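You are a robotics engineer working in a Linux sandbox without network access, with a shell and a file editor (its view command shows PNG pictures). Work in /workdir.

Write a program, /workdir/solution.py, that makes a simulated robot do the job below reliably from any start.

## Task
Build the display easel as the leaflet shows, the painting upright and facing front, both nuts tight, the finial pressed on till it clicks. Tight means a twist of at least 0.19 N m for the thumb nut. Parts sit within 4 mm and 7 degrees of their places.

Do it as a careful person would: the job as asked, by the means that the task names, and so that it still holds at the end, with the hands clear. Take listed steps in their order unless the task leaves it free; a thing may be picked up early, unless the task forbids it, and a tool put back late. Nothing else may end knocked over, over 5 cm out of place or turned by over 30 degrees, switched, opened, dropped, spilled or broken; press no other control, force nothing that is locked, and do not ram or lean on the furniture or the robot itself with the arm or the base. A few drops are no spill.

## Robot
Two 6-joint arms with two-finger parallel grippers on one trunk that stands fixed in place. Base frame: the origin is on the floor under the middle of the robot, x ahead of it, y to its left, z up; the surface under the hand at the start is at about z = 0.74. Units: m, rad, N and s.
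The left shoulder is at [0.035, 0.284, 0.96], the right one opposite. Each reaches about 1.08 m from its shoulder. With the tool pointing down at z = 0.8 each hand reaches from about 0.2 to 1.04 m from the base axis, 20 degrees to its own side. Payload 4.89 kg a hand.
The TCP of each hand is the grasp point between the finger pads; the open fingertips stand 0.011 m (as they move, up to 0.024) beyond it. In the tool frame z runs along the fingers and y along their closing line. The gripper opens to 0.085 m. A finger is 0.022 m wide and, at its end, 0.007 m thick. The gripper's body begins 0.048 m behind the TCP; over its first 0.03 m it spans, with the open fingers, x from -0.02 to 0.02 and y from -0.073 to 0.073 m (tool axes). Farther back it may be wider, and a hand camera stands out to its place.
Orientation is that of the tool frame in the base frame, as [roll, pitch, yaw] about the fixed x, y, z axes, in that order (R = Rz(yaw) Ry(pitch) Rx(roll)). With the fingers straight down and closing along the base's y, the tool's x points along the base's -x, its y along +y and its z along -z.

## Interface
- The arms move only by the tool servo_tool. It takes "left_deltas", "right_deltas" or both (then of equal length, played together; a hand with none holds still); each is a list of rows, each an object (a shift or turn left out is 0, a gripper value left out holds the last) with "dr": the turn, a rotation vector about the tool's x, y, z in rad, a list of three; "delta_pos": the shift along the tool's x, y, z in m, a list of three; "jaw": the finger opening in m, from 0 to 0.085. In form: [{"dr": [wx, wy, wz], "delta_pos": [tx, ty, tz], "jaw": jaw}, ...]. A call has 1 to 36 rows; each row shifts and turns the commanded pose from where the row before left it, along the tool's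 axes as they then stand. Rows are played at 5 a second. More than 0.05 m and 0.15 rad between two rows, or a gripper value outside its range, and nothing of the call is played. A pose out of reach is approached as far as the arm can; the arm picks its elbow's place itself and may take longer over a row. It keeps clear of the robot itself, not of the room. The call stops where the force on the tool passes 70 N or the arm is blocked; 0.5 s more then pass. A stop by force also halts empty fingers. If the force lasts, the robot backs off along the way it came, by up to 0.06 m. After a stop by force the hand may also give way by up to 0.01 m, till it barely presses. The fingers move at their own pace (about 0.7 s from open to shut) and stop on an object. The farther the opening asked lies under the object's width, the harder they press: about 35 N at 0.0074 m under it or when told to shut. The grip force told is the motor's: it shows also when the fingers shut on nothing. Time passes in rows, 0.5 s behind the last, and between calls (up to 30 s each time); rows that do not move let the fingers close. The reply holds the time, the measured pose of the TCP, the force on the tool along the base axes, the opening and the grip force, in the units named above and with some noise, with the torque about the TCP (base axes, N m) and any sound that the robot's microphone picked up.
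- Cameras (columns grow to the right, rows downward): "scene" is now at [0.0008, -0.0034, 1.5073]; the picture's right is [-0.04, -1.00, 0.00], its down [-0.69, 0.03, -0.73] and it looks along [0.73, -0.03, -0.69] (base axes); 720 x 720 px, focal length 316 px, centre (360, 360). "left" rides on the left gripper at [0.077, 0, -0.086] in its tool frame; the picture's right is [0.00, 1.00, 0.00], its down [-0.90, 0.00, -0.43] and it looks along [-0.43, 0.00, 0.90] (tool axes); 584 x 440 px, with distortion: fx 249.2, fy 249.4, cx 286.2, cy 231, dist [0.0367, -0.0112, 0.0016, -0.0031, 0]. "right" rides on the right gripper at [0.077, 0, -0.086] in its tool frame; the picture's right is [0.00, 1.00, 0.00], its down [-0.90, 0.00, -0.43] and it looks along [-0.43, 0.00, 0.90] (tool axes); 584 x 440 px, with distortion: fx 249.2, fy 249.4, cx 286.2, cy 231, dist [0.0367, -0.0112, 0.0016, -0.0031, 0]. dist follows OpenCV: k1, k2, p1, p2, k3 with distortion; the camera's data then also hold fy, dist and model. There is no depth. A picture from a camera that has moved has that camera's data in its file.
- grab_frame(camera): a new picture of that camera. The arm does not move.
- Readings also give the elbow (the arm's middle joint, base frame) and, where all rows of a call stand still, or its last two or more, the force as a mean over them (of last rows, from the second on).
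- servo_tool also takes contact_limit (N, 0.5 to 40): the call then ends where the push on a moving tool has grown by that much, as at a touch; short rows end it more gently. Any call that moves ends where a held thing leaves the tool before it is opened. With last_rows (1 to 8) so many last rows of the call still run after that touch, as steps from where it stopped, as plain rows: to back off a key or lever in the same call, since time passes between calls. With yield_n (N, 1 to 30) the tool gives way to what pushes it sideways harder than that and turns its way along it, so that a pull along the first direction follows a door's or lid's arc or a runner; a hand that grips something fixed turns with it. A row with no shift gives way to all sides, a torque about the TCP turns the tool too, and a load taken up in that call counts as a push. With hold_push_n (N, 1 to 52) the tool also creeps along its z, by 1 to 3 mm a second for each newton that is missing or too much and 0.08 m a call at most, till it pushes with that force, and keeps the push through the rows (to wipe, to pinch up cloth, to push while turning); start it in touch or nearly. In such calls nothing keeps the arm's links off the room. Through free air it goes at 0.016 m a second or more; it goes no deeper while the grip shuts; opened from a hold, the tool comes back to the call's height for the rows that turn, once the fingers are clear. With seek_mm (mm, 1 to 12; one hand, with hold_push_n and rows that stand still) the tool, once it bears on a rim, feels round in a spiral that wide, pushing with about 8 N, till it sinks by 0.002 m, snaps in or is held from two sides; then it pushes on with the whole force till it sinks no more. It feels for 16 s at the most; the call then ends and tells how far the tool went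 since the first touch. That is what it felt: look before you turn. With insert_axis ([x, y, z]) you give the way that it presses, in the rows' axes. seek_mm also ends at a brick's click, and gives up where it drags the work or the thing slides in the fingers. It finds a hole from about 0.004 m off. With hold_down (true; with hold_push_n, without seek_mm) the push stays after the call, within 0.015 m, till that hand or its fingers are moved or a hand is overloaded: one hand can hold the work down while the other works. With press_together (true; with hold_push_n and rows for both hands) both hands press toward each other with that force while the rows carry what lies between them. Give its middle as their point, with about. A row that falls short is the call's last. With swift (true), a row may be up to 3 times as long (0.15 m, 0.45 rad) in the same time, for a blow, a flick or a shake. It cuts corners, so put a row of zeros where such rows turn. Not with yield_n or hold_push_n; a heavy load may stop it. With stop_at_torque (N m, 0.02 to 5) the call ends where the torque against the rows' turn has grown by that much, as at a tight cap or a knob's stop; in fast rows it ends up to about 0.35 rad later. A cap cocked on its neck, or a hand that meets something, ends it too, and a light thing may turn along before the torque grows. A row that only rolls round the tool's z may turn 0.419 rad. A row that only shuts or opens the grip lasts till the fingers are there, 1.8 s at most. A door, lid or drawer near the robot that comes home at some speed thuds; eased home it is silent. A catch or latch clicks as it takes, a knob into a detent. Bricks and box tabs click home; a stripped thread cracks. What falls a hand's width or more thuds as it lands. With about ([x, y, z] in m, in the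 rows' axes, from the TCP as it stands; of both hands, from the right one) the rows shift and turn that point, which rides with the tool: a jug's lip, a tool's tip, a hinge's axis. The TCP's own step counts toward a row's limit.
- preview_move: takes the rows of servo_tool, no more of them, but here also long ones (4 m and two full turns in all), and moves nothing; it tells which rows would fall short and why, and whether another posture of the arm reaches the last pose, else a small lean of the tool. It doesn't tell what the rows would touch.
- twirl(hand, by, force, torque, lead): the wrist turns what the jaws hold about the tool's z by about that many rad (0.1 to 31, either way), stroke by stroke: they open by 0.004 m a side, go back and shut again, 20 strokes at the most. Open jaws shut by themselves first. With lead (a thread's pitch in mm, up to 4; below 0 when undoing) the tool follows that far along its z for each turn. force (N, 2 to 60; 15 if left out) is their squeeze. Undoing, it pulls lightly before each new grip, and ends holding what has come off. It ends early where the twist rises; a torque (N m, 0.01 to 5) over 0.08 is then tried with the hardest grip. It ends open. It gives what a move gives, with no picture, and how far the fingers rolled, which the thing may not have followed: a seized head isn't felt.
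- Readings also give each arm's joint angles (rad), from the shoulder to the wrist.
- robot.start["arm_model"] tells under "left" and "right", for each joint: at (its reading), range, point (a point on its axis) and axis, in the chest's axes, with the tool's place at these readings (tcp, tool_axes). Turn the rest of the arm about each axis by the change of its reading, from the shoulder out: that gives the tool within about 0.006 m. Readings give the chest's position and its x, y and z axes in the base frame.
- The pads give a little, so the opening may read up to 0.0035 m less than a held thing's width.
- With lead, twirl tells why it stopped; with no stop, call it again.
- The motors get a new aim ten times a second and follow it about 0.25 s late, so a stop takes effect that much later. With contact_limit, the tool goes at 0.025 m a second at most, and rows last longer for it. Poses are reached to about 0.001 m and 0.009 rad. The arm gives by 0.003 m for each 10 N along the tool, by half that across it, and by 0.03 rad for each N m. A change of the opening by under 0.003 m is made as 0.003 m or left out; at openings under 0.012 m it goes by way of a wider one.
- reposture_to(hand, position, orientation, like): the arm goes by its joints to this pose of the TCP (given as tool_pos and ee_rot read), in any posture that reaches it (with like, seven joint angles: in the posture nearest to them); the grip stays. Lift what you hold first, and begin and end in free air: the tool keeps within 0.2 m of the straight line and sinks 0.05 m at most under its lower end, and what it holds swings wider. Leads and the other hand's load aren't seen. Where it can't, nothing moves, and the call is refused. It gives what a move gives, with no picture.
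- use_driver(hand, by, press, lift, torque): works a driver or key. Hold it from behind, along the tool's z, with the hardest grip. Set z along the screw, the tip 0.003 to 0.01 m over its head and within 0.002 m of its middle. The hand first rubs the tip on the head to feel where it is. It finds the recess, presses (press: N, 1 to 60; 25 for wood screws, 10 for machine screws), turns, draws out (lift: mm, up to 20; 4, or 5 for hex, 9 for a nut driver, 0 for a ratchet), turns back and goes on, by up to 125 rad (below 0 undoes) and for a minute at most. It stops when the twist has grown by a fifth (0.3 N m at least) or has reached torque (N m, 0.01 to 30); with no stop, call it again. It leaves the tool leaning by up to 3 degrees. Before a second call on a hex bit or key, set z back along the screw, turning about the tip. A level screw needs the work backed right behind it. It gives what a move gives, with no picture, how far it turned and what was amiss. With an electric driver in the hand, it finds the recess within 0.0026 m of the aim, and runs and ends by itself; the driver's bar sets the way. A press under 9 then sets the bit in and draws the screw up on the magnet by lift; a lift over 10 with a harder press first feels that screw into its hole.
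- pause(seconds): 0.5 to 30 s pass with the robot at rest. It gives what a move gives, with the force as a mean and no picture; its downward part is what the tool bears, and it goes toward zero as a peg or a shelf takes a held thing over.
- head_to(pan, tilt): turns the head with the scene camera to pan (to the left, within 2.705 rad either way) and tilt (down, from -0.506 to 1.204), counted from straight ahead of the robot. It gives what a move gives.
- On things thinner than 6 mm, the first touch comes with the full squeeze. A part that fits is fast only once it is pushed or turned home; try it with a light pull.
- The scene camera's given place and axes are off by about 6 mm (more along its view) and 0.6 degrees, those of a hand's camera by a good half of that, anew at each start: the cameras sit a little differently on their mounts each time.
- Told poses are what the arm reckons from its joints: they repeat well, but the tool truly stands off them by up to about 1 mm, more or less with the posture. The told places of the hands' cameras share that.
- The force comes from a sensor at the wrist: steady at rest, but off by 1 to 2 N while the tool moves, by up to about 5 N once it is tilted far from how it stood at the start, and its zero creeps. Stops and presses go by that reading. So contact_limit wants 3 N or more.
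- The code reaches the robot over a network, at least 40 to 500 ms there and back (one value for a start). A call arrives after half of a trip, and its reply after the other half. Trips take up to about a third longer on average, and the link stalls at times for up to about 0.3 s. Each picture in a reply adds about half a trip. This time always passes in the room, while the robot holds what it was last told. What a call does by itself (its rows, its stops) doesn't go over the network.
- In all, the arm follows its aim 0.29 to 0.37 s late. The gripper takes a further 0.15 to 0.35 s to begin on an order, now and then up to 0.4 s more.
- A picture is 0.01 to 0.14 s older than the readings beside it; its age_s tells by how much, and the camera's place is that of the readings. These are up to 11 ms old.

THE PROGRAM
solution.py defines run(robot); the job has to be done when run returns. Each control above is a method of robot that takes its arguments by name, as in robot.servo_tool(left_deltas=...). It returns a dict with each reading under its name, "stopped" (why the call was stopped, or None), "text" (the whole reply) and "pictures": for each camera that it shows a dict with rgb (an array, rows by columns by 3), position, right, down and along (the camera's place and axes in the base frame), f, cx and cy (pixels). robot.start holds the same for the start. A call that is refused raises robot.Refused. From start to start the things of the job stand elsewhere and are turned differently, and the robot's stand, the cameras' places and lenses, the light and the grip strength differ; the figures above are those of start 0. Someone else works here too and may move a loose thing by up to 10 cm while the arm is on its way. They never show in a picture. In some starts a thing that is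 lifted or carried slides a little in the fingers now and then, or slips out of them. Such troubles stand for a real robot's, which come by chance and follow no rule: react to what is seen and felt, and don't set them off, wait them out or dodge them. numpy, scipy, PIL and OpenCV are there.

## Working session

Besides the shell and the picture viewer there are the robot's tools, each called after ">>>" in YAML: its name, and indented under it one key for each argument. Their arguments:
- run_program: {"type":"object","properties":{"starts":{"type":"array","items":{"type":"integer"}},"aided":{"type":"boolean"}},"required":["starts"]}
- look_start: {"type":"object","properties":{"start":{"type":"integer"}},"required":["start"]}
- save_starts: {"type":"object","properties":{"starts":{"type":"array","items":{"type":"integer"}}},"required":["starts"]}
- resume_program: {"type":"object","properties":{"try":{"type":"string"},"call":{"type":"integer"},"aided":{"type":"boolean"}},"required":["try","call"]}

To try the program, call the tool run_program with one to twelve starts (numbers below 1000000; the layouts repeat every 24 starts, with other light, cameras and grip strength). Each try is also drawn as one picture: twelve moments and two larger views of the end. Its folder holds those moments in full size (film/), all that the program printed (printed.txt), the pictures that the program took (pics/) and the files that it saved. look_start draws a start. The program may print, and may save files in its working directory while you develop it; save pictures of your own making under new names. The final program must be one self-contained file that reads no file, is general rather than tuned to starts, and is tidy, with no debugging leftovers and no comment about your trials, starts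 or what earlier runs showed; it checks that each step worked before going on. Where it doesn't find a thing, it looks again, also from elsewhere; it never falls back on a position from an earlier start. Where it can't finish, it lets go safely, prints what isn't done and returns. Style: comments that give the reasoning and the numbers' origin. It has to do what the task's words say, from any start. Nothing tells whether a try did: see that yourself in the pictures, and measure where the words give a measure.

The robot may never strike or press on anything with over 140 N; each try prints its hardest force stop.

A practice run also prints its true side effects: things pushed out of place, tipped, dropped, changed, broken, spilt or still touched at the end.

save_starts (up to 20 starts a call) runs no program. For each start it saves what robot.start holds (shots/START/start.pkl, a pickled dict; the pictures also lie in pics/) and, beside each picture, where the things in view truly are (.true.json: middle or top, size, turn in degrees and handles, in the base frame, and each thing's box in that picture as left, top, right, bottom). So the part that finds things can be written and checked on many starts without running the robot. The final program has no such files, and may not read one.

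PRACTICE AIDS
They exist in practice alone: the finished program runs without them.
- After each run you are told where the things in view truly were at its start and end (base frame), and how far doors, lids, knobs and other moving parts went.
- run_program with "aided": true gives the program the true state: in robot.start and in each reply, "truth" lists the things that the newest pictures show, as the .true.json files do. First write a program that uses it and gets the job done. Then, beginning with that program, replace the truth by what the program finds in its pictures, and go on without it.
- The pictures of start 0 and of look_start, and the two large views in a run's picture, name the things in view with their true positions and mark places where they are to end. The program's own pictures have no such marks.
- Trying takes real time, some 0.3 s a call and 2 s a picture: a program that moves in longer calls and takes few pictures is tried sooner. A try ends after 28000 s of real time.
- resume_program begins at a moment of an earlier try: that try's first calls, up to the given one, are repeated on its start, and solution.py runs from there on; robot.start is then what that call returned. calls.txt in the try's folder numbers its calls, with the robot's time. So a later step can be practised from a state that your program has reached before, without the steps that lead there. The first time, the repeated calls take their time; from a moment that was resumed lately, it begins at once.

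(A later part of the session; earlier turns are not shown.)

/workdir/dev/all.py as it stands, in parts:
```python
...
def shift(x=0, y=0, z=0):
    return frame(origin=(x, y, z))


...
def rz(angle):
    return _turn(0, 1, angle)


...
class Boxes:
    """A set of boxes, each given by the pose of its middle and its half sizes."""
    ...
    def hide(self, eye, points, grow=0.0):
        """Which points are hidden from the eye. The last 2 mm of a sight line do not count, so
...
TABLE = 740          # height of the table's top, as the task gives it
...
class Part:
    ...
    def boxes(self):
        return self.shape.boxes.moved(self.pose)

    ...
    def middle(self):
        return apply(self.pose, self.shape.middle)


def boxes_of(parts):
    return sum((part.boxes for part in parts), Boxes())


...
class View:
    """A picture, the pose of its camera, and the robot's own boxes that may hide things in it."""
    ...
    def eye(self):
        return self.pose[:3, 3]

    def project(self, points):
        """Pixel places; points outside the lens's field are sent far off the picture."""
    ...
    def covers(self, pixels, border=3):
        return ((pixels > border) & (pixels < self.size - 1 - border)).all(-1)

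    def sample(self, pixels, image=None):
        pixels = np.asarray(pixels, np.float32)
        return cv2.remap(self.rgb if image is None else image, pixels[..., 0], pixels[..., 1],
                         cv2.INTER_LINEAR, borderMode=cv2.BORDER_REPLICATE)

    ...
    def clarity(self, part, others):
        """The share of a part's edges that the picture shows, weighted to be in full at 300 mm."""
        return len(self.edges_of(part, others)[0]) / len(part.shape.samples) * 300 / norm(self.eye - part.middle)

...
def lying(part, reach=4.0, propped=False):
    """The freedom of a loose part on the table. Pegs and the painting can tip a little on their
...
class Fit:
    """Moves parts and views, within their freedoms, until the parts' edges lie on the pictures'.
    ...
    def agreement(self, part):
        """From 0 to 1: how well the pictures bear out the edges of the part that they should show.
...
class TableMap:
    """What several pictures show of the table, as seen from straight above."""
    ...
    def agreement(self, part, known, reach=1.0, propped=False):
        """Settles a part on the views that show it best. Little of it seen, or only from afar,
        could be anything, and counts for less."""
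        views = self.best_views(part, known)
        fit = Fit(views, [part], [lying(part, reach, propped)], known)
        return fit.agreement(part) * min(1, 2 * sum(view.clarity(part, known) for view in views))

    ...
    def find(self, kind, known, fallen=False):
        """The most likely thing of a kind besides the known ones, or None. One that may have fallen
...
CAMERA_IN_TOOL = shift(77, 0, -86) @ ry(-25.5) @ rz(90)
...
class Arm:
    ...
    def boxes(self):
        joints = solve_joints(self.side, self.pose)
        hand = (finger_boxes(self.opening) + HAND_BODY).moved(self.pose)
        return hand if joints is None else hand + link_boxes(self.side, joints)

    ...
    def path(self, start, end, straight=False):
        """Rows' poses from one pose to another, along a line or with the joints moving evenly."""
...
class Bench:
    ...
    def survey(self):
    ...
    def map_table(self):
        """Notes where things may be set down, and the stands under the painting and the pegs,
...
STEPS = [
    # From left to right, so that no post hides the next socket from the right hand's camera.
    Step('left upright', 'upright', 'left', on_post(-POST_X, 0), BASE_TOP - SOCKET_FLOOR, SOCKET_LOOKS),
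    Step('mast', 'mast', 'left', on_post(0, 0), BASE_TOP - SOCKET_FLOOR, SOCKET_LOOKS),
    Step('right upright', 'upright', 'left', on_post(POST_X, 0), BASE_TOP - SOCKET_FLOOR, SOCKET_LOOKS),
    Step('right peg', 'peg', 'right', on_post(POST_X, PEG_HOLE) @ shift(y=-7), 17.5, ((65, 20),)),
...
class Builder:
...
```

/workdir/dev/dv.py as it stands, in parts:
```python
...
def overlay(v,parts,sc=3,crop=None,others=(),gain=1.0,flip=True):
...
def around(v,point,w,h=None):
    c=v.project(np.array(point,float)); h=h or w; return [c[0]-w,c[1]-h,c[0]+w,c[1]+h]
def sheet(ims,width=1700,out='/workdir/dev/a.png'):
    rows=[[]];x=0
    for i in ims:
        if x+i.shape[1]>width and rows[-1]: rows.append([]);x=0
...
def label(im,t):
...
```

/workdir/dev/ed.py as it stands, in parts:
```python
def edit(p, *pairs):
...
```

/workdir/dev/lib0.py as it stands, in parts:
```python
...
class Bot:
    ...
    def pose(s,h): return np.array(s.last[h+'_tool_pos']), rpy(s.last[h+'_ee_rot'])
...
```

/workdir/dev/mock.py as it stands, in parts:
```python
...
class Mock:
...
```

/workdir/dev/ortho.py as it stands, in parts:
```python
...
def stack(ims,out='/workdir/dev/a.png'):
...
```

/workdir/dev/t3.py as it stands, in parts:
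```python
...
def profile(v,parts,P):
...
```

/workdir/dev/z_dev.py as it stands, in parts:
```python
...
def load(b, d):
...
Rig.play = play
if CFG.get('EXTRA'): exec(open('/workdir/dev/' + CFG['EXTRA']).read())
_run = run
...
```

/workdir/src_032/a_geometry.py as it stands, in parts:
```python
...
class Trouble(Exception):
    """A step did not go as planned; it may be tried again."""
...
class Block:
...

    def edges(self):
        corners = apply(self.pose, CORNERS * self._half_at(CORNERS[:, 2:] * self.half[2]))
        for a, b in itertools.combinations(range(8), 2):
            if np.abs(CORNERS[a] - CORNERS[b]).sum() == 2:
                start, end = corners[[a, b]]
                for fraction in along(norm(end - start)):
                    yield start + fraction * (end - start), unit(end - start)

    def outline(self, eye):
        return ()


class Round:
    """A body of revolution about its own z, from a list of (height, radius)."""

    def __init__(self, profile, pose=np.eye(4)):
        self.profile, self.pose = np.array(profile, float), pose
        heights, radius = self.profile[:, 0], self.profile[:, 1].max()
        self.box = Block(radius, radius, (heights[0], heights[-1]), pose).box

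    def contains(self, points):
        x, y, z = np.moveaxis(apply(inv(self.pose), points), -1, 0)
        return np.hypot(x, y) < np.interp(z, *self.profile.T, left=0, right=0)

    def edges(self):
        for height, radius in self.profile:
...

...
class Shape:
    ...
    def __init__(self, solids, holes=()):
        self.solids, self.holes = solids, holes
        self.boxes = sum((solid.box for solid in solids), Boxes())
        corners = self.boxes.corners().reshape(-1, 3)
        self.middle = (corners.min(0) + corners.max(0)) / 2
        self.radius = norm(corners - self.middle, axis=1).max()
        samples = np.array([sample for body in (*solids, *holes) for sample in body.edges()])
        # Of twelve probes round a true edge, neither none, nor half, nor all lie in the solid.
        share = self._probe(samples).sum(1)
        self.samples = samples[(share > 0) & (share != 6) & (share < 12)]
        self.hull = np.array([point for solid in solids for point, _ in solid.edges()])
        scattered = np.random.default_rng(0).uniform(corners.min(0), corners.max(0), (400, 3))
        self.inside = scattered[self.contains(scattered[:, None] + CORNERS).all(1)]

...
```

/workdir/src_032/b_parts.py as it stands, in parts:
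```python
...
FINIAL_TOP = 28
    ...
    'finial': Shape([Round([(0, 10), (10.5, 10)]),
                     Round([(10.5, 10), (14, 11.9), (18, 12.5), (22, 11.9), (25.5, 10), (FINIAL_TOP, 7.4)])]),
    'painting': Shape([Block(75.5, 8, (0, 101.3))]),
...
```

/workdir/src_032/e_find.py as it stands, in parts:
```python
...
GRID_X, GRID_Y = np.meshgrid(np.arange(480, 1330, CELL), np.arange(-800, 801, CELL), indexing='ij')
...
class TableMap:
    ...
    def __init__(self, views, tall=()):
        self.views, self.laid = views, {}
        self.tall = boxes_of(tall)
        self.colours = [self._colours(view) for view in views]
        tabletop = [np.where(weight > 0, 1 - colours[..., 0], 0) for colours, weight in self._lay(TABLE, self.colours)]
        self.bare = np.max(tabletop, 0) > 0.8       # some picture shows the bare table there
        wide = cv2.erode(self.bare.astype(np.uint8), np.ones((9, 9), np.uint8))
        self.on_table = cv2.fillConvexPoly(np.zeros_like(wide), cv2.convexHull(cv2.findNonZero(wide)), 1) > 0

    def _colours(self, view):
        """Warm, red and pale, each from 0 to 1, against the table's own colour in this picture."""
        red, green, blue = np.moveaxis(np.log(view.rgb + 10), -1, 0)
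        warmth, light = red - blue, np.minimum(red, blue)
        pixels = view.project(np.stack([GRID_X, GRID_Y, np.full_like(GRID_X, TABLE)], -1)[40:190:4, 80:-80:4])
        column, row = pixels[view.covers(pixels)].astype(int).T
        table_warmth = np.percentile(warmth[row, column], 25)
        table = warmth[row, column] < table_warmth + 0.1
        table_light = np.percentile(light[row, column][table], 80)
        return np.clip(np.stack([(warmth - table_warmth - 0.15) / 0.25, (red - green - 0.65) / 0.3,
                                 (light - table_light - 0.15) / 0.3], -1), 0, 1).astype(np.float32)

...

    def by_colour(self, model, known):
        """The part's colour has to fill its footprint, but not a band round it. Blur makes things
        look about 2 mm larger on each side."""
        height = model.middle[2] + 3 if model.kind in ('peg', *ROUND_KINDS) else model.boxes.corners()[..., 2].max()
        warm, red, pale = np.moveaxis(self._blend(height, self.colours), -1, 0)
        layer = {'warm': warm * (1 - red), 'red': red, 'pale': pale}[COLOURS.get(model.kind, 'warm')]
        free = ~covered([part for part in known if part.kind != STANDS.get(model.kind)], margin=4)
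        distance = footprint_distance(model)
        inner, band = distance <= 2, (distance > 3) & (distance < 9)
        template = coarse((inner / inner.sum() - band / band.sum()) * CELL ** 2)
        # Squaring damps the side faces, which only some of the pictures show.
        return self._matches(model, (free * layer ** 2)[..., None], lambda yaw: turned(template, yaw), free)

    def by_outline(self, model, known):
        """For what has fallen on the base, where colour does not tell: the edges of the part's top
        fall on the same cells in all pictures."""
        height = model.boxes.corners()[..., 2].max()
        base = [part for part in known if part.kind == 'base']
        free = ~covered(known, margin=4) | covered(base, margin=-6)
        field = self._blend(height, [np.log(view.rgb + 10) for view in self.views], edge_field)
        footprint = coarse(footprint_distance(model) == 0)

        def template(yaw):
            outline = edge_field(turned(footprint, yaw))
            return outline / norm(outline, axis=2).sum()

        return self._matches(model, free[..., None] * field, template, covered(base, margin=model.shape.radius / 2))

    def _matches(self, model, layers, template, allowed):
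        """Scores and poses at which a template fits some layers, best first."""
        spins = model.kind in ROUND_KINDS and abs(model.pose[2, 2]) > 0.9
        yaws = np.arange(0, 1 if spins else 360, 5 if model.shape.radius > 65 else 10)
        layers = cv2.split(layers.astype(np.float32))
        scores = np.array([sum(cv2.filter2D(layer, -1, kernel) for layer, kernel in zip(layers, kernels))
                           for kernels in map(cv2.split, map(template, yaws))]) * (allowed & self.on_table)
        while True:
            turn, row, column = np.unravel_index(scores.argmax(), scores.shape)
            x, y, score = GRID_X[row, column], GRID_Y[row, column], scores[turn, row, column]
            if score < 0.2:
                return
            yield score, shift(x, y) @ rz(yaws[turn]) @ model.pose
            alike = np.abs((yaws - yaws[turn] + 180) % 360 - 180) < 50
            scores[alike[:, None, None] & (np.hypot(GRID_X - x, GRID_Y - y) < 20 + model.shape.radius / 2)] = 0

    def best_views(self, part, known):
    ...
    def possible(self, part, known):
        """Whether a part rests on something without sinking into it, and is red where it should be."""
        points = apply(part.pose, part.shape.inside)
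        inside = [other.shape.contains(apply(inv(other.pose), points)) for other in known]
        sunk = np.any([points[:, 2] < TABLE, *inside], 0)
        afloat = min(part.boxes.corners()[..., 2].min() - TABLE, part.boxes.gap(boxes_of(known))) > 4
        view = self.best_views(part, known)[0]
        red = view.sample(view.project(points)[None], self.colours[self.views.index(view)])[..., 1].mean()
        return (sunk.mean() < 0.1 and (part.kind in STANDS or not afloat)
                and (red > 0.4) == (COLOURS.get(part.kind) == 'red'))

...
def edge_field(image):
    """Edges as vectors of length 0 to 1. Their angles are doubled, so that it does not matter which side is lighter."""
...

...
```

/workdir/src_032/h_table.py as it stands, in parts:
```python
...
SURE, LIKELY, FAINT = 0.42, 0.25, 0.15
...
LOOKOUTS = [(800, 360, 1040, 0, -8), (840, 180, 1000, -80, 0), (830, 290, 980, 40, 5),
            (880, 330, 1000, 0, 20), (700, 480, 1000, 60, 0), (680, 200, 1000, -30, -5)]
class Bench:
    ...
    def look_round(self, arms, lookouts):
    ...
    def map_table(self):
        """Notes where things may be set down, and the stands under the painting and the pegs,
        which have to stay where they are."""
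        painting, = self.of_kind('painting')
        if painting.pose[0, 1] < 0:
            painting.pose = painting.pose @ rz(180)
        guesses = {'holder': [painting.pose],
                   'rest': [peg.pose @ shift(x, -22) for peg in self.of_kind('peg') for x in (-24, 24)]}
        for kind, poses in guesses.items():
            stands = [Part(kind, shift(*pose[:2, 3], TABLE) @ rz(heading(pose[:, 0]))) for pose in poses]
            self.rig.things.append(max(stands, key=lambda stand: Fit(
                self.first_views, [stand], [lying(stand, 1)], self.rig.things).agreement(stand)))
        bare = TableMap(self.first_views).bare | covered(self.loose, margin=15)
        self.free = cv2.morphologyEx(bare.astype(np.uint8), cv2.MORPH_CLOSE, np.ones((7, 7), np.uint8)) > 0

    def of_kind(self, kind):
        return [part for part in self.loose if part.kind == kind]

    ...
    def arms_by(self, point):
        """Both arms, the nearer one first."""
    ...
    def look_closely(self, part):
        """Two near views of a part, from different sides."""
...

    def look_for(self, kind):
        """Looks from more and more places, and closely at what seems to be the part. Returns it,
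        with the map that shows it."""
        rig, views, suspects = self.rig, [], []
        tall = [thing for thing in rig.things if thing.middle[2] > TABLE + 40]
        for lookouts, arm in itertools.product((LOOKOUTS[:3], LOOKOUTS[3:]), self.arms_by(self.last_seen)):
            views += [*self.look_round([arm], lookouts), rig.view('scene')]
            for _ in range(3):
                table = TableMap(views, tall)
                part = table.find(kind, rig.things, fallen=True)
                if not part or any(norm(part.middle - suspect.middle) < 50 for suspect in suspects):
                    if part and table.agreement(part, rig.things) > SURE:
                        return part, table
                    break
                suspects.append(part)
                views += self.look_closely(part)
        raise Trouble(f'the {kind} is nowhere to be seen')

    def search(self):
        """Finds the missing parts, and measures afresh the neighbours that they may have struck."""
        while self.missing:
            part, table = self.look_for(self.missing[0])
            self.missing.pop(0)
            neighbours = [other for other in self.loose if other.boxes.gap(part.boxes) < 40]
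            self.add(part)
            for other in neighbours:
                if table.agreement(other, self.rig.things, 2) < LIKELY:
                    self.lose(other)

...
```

View /workdir/runs/032_start103/film.png

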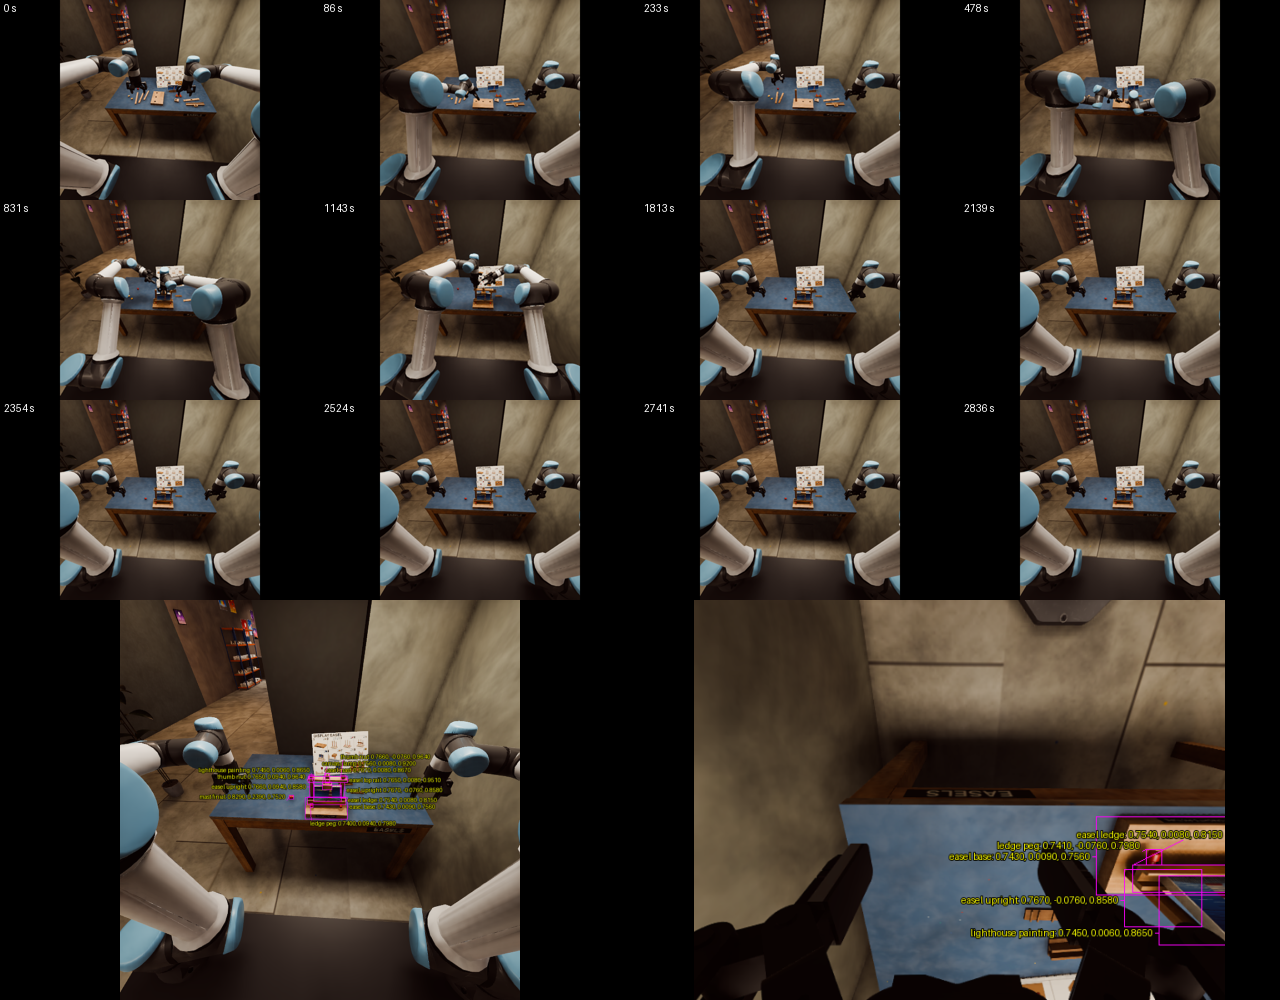

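```bash
cd /workdir; export OMP_NUM_THREADS=1 OPENBLAS_NUM_THREADS=1
cat > /tmp/e1.py <<'E'
import sys; sys.path.insert(0,'/workdir/dev')
from ed import edit
edit('/workdir/src/e_find.py',
(("        self.views, self.laid = views, {}","        wide = cv2.erode"),'''        self.views, self.tall, self.blends = views, boxes_of(tall), {}
        self.colours = {view: self._colours(view) for view in views}
        self.bare = np.zeros(GRID_X.shape, bool)        # some picture shows the bare table there
        for view in views:
            pixels, weight = self._lay(view, TABLE)
            self.bare |= (weight > 0) & (self._colour_at(view, pixels)[..., 0] < 0.2)
'''),
('''        """Warm, red and pale, each from 0 to 1, against the table's own colour in this picture."""
''','''        """Warm, red and pale, each from 0 to 255, against the table's own colour in this picture."""
'''),
(("        return np.clip(np.stack([(warmth - table_warmth","    def by_colour("),'''        shares = np.stack([(warmth - table_warmth - 0.15) / 0.25, (red - green - 0.65) / 0.3,
                           (light - table_light - 0.15) / 0.3], -1)
        return (255 * np.clip(shares, 0, 1)).astype(np.uint8)

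    def _colour_at(self, view, pixels):
        return view.sample(pixels, self.colours[view]) / np.float32(255)

    def _edges_at(self, view, pixels):
        return edge_field(view.sample(pixels, np.log(view.rgb + 10)))

    def _lay(self, view, height):
        """Where a level plane's cells lie in a picture, and their weights: near views count for more."""
        points = np.stack([GRID_X, GRID_Y, np.full_like(GRID_X, height)], -1)
        pixels = view.project(points)
        seen = view.covers(pixels)
        seen[seen] = ~(view.robot_boxes + self.tall).hide(view.eye, points[seen], grow=3)
        return pixels, seen * (norm(points - view.eye, axis=2) / 300) ** -3

    def _blend(self, feature, height):
        """The mean over all pictures of what they show on a level plane, one for each 8 mm."""
        height = 8 * round(height / 8)
        if (feature.__name__, height) not in self.blends:
            total, weights = 0, 1e-6
            for view in self.views:
                pixels, weight = self._lay(view, height)
                total, weights = total + feature(view, pixels) * weight[..., None], weights + weight[..., None]
            self.blends[feature.__name__, height] = (total / weights).astype(np.float32)
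        return self.blends[feature.__name__, height]

'''),
("self._blend(height, self.colours)","self._blend(self._colour_at, height)"),
("self._blend(height, [np.log(view.rgb + 10) for view in self.views], edge_field)","self._blend(self._edges_at, height)"),
(("        scores = np.array([sum(cv2.filter2D","        while True:"),'''        scores = np.zeros((len(yaws), *GRID_X.shape), np.float32)
        for plane, yaw in zip(scores, yaws):
            for layer, kernel in zip(layers, cv2.split(template(yaw))):
                plane += cv2.filter2D(layer, -1, kernel) * (allowed & self.on_table)
'''),
('''            alike = np.abs((yaws - yaws[turn] + 180) % 360 - 180) < 50
            scores[alike[:, None, None] & (np.hypot(GRID_X - x, GRID_Y - y) < 20 + model.shape.radius / 2)] = 0
''','''            near = np.hypot(GRID_X - x, GRID_Y - y) < 20 + model.shape.radius / 2
            for alike in np.flatnonzero(np.abs((yaws - yaws[turn] + 180) % 360 - 180) < 50):
                scores[alike, near] = 0
'''),
("view.sample(view.project(points)[None], self.colours[self.views.index(view)])[..., 1].mean()","self._colour_at(view, view.project(points)[None])[..., 1].mean()"))
edit('/workdir/src/h_table.py',
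("""np.ones((7, 7), np.uint8)) > 0

    def of_kind""","""np.ones((7, 7), np.uint8)) > 0
        self.first_views = []

    def of_kind"""))
E
python /tmp/e1.py; time python /tmp/t5.py
```

```text
imports 77 MB peak 77 now
module 90 MB peak 90 now
views 144 MB peak 144 now
calibrated 218 MB peak 169 now
survey 239 MB peak 163 now
map 239 MB peak 186 now
real	0m35.915s
user	0m35.630s
sys	0m0.366s
```

```bash
cd /workdir/dev; export OMP_NUM_THREADS=1 OPENBLAS_NUM_THREADS=1; cat > fp.py <<'E'
# views from a final build's pics folder
from dv import *
from mock import Mock
import json,warnings; warnings.filterwarnings("ignore")
def names(run): return sorted(os.path.basename(f)[:-4] for f in glob.glob(f'/workdir/runs/{run}/pics/*.png'))
def pview(run,name,mounts=None):
    p=json.load(open(f'/workdir/runs/{run}/pics/{name}.json')); p['rgb']=cv2.imread(f'/workdir/runs/{run}/pics/{name}.png')[:,:,::-1].copy(); cam=name.split('_')[1]
    v=View(cam,p,np.eye(4),Boxes()); B=Boxes()
    for side in('left','right'):
        a=Arm(side); a.opening=85; a.pose=v.pose@inv(CAMERA_IN_TOOL) if side==cam else a.home if name[:3]!='000' else None
        if a.pose is None:
            q=json.load(open(f'/workdir/runs/{run}/pics/000_{side}.json')); q['rgb']=p['rgb']; a.pose=View(side,q,np.eye(4),Boxes()).pose@inv(CAMERA_IN_TOOL)
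        B=B+a.boxes()
    v.robot_boxes=B; v.raw=p['rgb']; v.name=name
    if mounts: v.pose=v.pose@mounts[cam]
    return v
def surveyed(run):
    f=f'/tmp/sv_{run}.pkl'; b=Builder(Mock(0))
    if os.path.exists(f):
        b.rig.mounts,T=pickle.load(open(f,'rb')); b.rig.things=[Part(*t) for t in T]; return b
    V=[pview(run,n) for n in names(run)[:11]]
    b.rig.view=lambda c,p=None: [v for v in V[:3] if v.camera==c][0]; b.bench.look_round=lambda *a: V[3:]
    b.bench.survey(); b.bench.map_table(); pickle.dump((b.rig.mounts,[(t.kind,t.pose) for t in b.rig.things]),open(f,'wb')); return b
def easel(b,x,y,yaw,n):
    B=Part('base',shift(x,y,740)@rz(yaw)); done=[s.kind for s in STEPS[:n]]+['base']
    b.rig.things=[t for t in b.rig.things if t.kind not in done]+[B]+[Part(s.kind,B.pose@s.seat) for s in STEPS[:n]]
E
cat > /tmp/t6.py <<'E'
import sys; sys.path.insert(0,'/workdir/dev')
from fp import *
run='032_start103'; b=surveyed(run); N=names(run); print(N[-95:-60])
N2=[n for n in N if 'scene' in n]; print(N2)
i=N.index(N2[1]); V=[pview(run,n,b.rig.mounts) for n in N[i-8:i+12]]
sheet([label(overlay(v,[],3,around(v,(829,239,752),32)),v.name) for v in V if v.covers(v.project(np.array([829,239,752.])))]+[label(overlay(v,[],.6),v.name) for v in V[2:6]],1600)
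E
python /tmp/t6.py
```

```text
['705_left', '706_right', '727_left', '730_left', '733_left', '739_left', '741_left', '743_left', '745_scene', '747_left', '749_left', '752_right', '754_right', '756_right', '758_scene', '760_left', '762_left', '764_left', '766_scene', '768_right', '770_right', '772_right', '774_scene', '776_left', '778_left', '780_left', '782_scene', '784_left', '786_left', '789_right', '791_right', '793_right', '795_scene', '797_left', '799_left']
['000_scene', '125_scene', '745_scene', '758_scene', '766_scene', '774_scene', '782_scene', '795_scene', '803_scene', '811_scene', '819_scene', '832_scene', '840_scene', '848_scene', '856_scene', '869_scene', '877_scene', '885_scene', '893_scene', '906_scene', '914_scene', '922_scene']
```

View /workdir/dev/a.png

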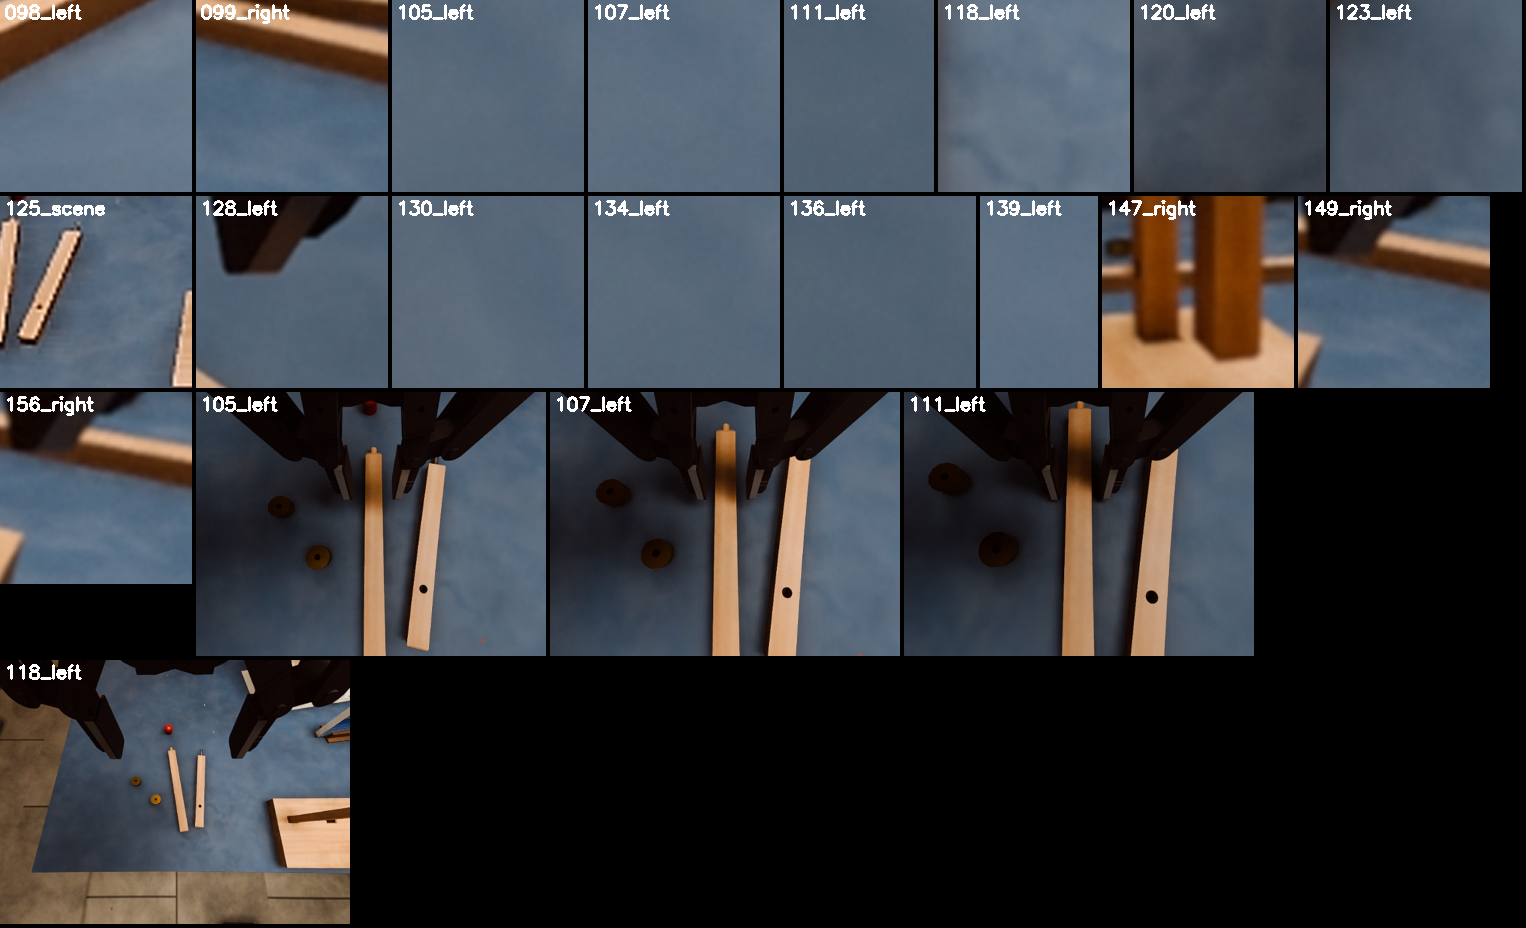

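```bash
cd /workdir/dev; export OMP_NUM_THREADS=1 OPENBLAS_NUM_THREADS=1; cat > /tmp/t6.py <<'E'
import sys; sys.path.insert(0,'/workdir/dev')
from fp import *
run='032_start103'; b=surveyed(run); N=names(run); easel(b,743,9,-90,11); b.rig.things=[t for t in b.rig.things if t.kind!='finial']
print([(t.kind,t.middle.round()) for t in b.rig.things if t.kind in('holder','rest','leaflet')])
V=[pview(run,n,b.rig.mounts) for n in N if 739<=int(n[:3])<=749]
tall=[t for t in b.rig.things if t.middle[2]>TABLE+40]
for k in (4,6):
    tm=TableMap(V[:k],tall); t=time.time(); p=tm.find('finial',b.rig.things,True)
    print(k,p and (p.middle,p.pose[:3,2],tm.agreement(p,b.rig.things)),time.time()-t)
if p: print([(v.name,round(v.clarity(p,b.rig.things),2),round(Fit([v],[q:=Part('finial',p.pose)],[lying(q,1)],b.rig.things).agreement(q),2)) for v in V])
c=(829,239,752)
sheet([label(overlay(v,[],6,around(v,c,30)),v.name) for v in V]+[label(overlay(v,[p] if p else [],6,around(v,c,30)),v.name) for v in V],1500)
E
python /tmp/t6.py; grep -E '^ *(6[6-9][0-9]) ' ../runs/032_start103/calls.txt | tr '\n' ';' | cut -c1-900
```

```text
[('leaflet', array([1220.,  -97.,  872.])), ('holder', array([1023., -122.,  752.])), ('rest', array([ 912., -198.,  746.]))]
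4 (array([827.81, 240.63, 754.  ]), array([-0., -0., -1.]), np.float64(0.41254584339591294)) 17.810418844223022
6 (array([829.46, 238.18, 752.39]), array([-0.29,  0.94,  0.19]), np.float64(0.3598354392144322)) 20.345176935195923
[('739_left', np.float64(0.65), np.float64(0.46)), ('741_left', np.float64(0.77), np.float64(0.45)), ('743_left', np.float64(0.82), np.float64(0.41)), ('745_scene', np.float64(0.2), np.float64(0.59)), ('747_left', np.float64(1.34), np.float64(0.37)), ('749_left', np.float64(1.17), np.float64(0.4))]
660 1756.0 s pause;661 1758.0 s servo_tool;662 1759.6 s pause;663 1761.3 s servo_tool;664 1767.2 s servo_tool;665 1772.3 s servo_tool;666 1772.8 s grab_frame;667 1774.6 s servo_tool;668 1775.5 s grab_frame;669 1777.2 s servo_tool;670 1779.5 s servo_tool;671 1780.0 s grab_frame;672 1782.2 s servo_tool;673 1783.9 s servo_tool;674 1788.8 s servo_tool;675 1793.2 s servo_tool;676 1796.5 s servo_tool;677 1797.0 s grab_frame;678 1801.8 s servo_tool;679 1802.3 s grab_frame;680 1808.7 s servo_tool;681 1809.2 s grab_frame;682 1812.8 s servo_tool;683 1813.3 s grab_frame;684 1835.3 s servo_tool;685 1835.8 s grab_frame;686 1841.1 s servo_tool;687 1841.6 s grab_frame;688 1845.7 s servo_tool;689 1869.1 s servo_tool;690 1869.6 s grab_frame;691 1874.4 s servo_tool;692 1875.0 s grab_frame;693 1881.2 s servo_tool;694 1881.7 s grab_frame;695 1885.4 s servo_tool;696 1885.9 s grab_frame;697 1914.7 s servo_too
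```

View /workdir/dev/a.png

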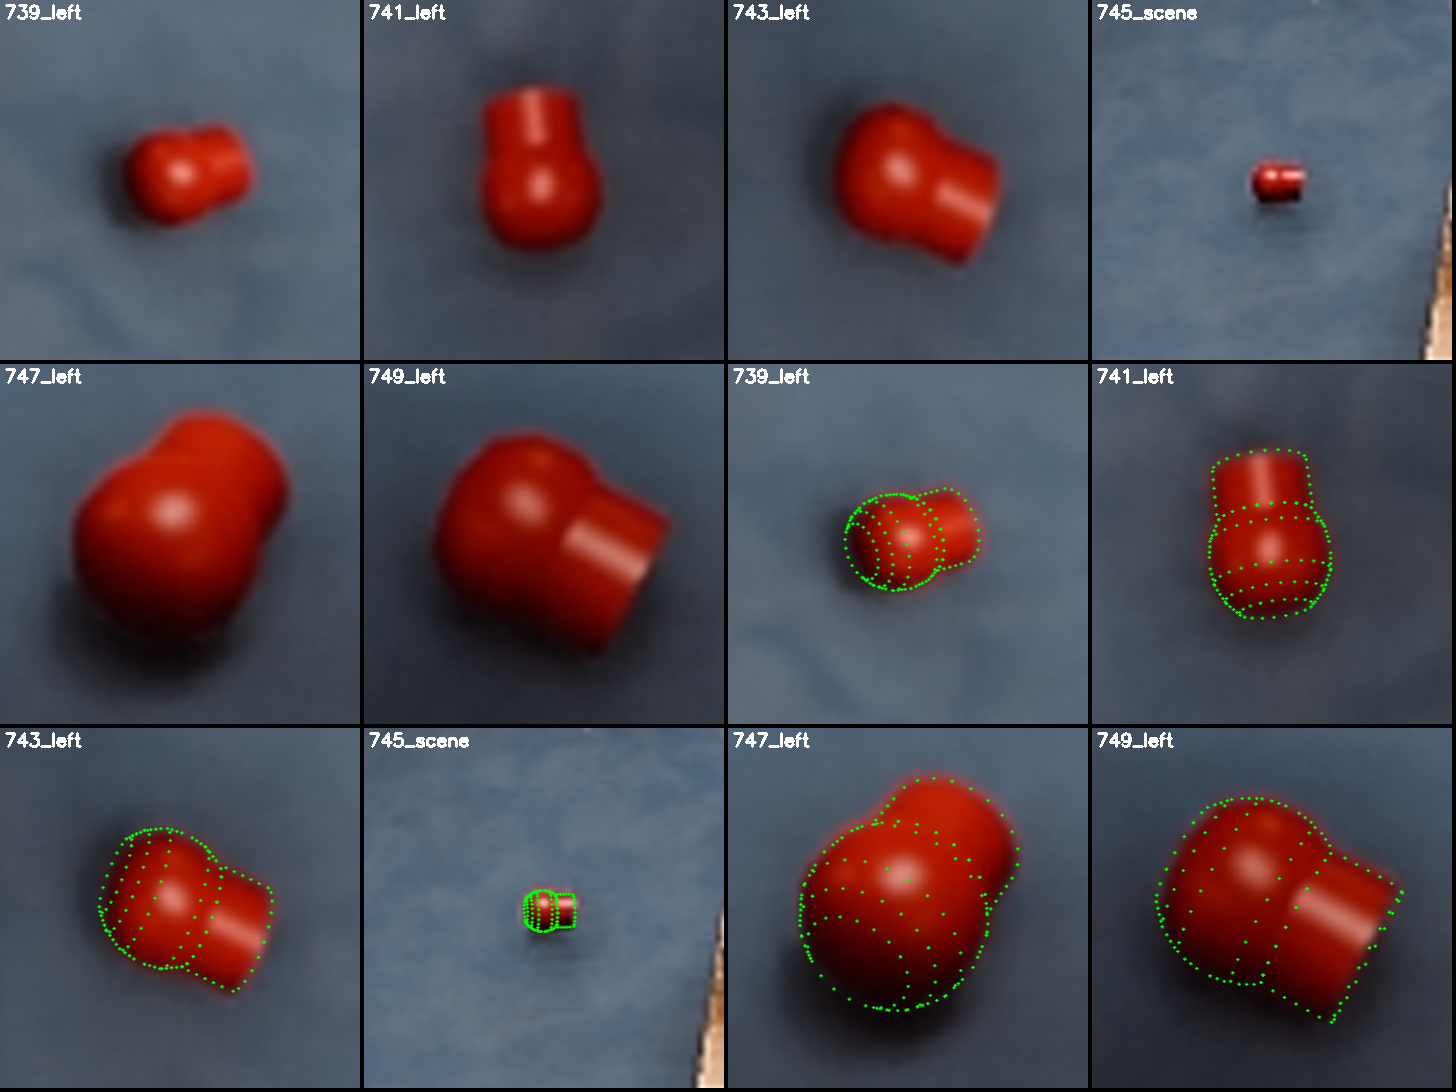

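```bash
cd /workdir; export OMP_NUM_THREADS=1 OPENBLAS_NUM_THREADS=1
cat > /tmp/e1.py <<'E'
import sys; sys.path.insert(0,'/workdir/dev')
from ed import edit
edit('/workdir/src/a_geometry.py',
('''    """A body of revolution about its own z, from a list of (height, radius)."""

    def __init__(self, profile, pose=np.eye(4)):
        self.profile, self.pose = np.array(profile, float), pose
''','''    """A body of revolution about its own z, from a list of (height, radius). A smooth one has
    edges only at its ends."""

    def __init__(self, profile, pose=np.eye(4), smooth=False):
        self.profile, self.pose, self.smooth = np.array(profile, float), pose, smooth
'''),
('''    def edges(self):
        for height, radius in self.profile:
            for angle in''','''    def edges(self):
        return self._rings(self.profile[[0, -1]] if self.smooth else self.profile)

    def hull(self):
        return [point for point, _ in self._rings(self.profile)]

    def _rings(self, profile):
        for height, radius in profile:
            for angle in'''),
('''    def outline(self, eye):
        return ()
''','''    def hull(self):
        return [point for point, _ in self.edges()]

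    def outline(self, eye):
        return ()
'''),
("np.array([point for solid in solids for point, _ in solid.edges()])","np.concatenate([solid.hull() for solid in solids])"))
edit('/workdir/src/b_parts.py',
("""(25.5, 10), (FINIAL_TOP, 7.4)])]),""","""(25.5, 10), (FINIAL_TOP, 7.4)],
                           smooth=True)]),"""))
edit('/workdir/src/h_table.py',
(("    def look_for(self, kind):","    def search(self):"),'''    def look_for(self, kind):
        """Looks from more and more places, and closely at what seems to be the part. Returns it,
        with the map that shows it. At last a likely match will do, as grasping it checks it."""
        rig, views, suspects = self.rig, [], []
        tall = [thing for thing in rig.things if thing.middle[2] > TABLE + 40]
        rounds = itertools.product((LOOKOUTS[:3], LOOKOUTS[3:]), self.arms_by(self.last_seen))
        for (lookouts, arm), enough in zip(rounds, (SURE, SURE, SURE, LIKELY)):
            views += [*self.look_round([arm], lookouts), rig.view('scene')]
            for _ in range(3):
                table = TableMap(views, tall)
                part = table.find(kind, rig.things, fallen=True)
                if not part or any(norm(part.middle - suspect.middle) < 50 for suspect in suspects):
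                    if part and table.agreement(part, rig.things) > enough:
                        return part, table
                    break
                suspects.append(part)
                views += self.look_closely(part)
        raise Trouble(f'the {kind} is nowhere to be seen')

'''))
E
python /tmp/e1.py; cd dev; python /tmp/t6.py; (timeout 540 python drops.py 0 2 > /tmp/m1.txt 2>&1 &); timeout 520 python drops.py 1 2 > /tmp/m2.txt 2>&1; cat /tmp/m1.txt /tmp/m2.txt | sort -k2,2 | cut -c1-90
```

```text
[('leaflet', array([1220.,  -97.,  872.])), ('holder', array([1023., -122.,  752.])), ('rest', array([ 912., -198.,  746.]))]
4 (array([829.22, 237.92, 752.39]), array([-0.27,  0.94,  0.19]), np.float64(0.5326985417786511)) 16.341968774795532
6 (array([829.45, 238.21, 752.39]), array([-0.29,  0.94,  0.19]), np.float64(0.4549497546682789)) 18.124719619750977
[('739_left', np.float64(0.84), np.float64(0.55)), ('741_left', np.float64(1.02), np.float64(0.6)), ('743_left', np.float64(1.06), np.float64(0.52)), ('745_scene', np.float64(0.27), np.float64(0.67)), ('747_left', np.float64(1.71), np.float64(0.44)), ('749_left', np.float64(1.57), np.float64(0.48))]
                                             ~~~~~~~~~^^^^^^^^^^^^^^^^^^^^^^
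  File "/workdir/dev/drops.py", line 1, in <module>
  File "/workdir/dev/dv.py", line 3, in <module>
Traceback (most recent call last):
FileNotFoundError: [Errno 2] No such file or directory: '/workdir/dev/a.png'
17/6 clamp v4 z-728 t180 -> e[614, -734, 754] t90 a0.10 BAD 39s
    from dv import *
14/10 finial v4 z12 t79 -> e[0, 0, 0] t79 a0.51 19s
14/5 ledge v13 z-729 t0 -> e[907, -131, 758] t90 a0.31 BAD 70s
15/5 ledge v4 z11 t0 -> e[0, 0, 0] t0 a0.68 20s
16/5 ledge v4 z11 t0 -> e[1, 1, 0] t0 a0.66 19s
14/1 mast v4 z7 t90 -> e[0, 1, 0] t90 a0.67 13s
16/1 mast v4 z14 t94 -> e[-3, -2, -7] t90 a0.54 BAD 25s
17/1 mast v4 z10 t90 -> e[1, -1, 0] t90 a0.62 18s
14/8 nut v4 z7 t0 -> e[0, 0, 0] t0 a0.85 3s
15/11 nut v13 z39 t0 -> e[-13, -119, 0] t180 a0.53 BAD 25s
16/11 nut v4 z7 t0 -> e[73, -400, 38] t90 a0.43 BAD 17s
    if os.path.exists('/workdir/dev/a.png'): os.remove('/workdir/dev/a.png')
15/13 painting v4 z51 t90 -> e[0, 1, 0] t90 a0.62 6s
16/13 painting v4 z57 t90 -> e[-93, 161, -6] t89 a0.44 BAD 11s
14/12 peg v4 z7 t86 -> e[-2, 0, 3] t94 a0.58 BAD 7s
15/9 peg v4 z7 t86 -> e[0, 1, -1] t93 a0.49 9s
16/9 peg v13 z18 t108 -> e[-29, 3, -7] t90 a0.11 BAD 12s
17/12 peg v4 z11 t90 -> e[-1, -1, 0] t91 a0.65 5s
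17/9 peg v4 z7 t86 -> e[-1, 0, -1] t94 a0.55 9s
15/7 rail v13 z38 t0 -> e[0, 0, 0] t0 a0.68 36s
16/7 rail v13 z16 t114 -> e[4, 2, -1] t90 a0.50 BAD 34s
14/3 upright v4 z7 t90 -> e[-1, 0, 0] t90 a0.70 8s
15/0 upright v4 z7 t90 -> e[1, 1, 0] t90 a0.67 10s
15/3 upright v4 z10 t90 -> e[1, 0, 0] t90 a0.62 23s
17/3 upright v4 z10 t90 -> e[1, 0, 0] t90 a0.65 19s
```

```bash
cd /workdir; ls; ls dev; wc -l src/*; cat dev/mk.sh; free -m; nproc
```

```text
__pycache__
dev
pics
runs
shots
solution.py
src
src_024
src_030
src_032
start0
__pycache__
all.py
b.png
cal.py
cfg.py
drops.py
dv.py
ed.py
fails
fit005.pkl
fp.py
kin0.py
layouts.png
layouts.py
lib0.py
mb.py
mc.py
mc1.txt
mk.sh
mock.py
mont.py
mr.py
mt.py
o1.txt
o2.txt
ortho.py
prof.out
sv.py
t.py
t1.py
t2.py
t3.py
t4.py
t5.py
t6.py
t7.py
t8.py
x_drop.py
z_dev.py
   266 src/a_geometry.py
    71 src/b_parts.py
    96 src/c_arm.py
   193 src/d_vision.py
   210 src/e_find.py
   248 src/f_motion.py
   154 src/g_grasp.py
   331 src/h_table.py
   219 src/i_build.py
   213 src/j_insert.py
    51 src/k_run.py
  2052 total
#!/bin/bash
# mk.sh [final | 'CFG python']
cd /workdir
if [ "$1" = final ]; then cat src/[a-y]_*.py > solution.py; else (cat src/[a-y]_*.py; echo; echo 'CFG_TEXT = """'; echo -e "$1"; echo '"""'; cat dev/z_dev.py) > solution.py; fi
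python -m py_compile solution.py && wc -l solution.py
               total        used        free      shared  buff/cache   available
Mem:            3984         354        3413          13         451        3629
Swap:              0           0           0
2
```

```bash
cd /workdir; export OMP_NUM_THREADS=1 OPENBLAS_NUM_THREADS=1; dev/mk.sh final; awk 'length>120{print FILENAME": "FNR}' src/*.py; (cd dev; timeout 400 python sv.py 0 1 026_start44 026_start39 2>&1 | tail -30) & (cd dev; timeout 500 python mock.py 1 2 3 2>&1 | tail -30); wait
```

```text
2052 solution.py
1 [710.  20.] bas*:l0,-30,35 upr:l0,1,6 cla:l2,-9,40 upr:l0,0,-12 mas:l0,-11,-12 upr:l0,5,0 upr:l0,0,-12 peg:r0,-32,30 peg:r0,-32,30 led:r1,-269,0 pai:r0,-111,0,l15 cla:r2,90,40 rai:r1,-264,0 nut:l0,-2,0 nut:l0,30,0 fin:l3,-10,0 sim 714 cpu 23
2 [690. -10.] rai*:r1,88,0 bas*:r0,-25,35 upr:l0,11,12 upr:l0,1,-6 mas:l0,-1,-12 upr:r0,0,-12 (10,-0,120) (-10,-10,60) peg:r0,-19,30 peg:r0,-19,30 led:r1,-121,0 pai:r0,-64,0,l8 cla:r0,31,10 rai:r1,90,0 nut:l0,5,0 nut:l0,-9,0 fin:l0,13,0 sim 725 cpu 26
3 [700.   0.] bas*:r0,60,35 upr:l0,-3,0 upr:l0,-7,6 mas:l0,5,0 upr:l0,0,-12 mas:l0,-30,-12 upr:l0,-30,-12 peg:r0,10,30 peg:r0,10,30 led:r1,-266,0 pai:r1,-263,0,l8 cla:r0,-210,10 rai:r1,-261,0 nut:l0,2,0 nut:l3,48,0 fin:l0,-50,0 sim 722 cpu 27
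026_start44 11 missing [] leaflet True [] 42s
026_start39 11 missing [] leaflet True [] 40s
```

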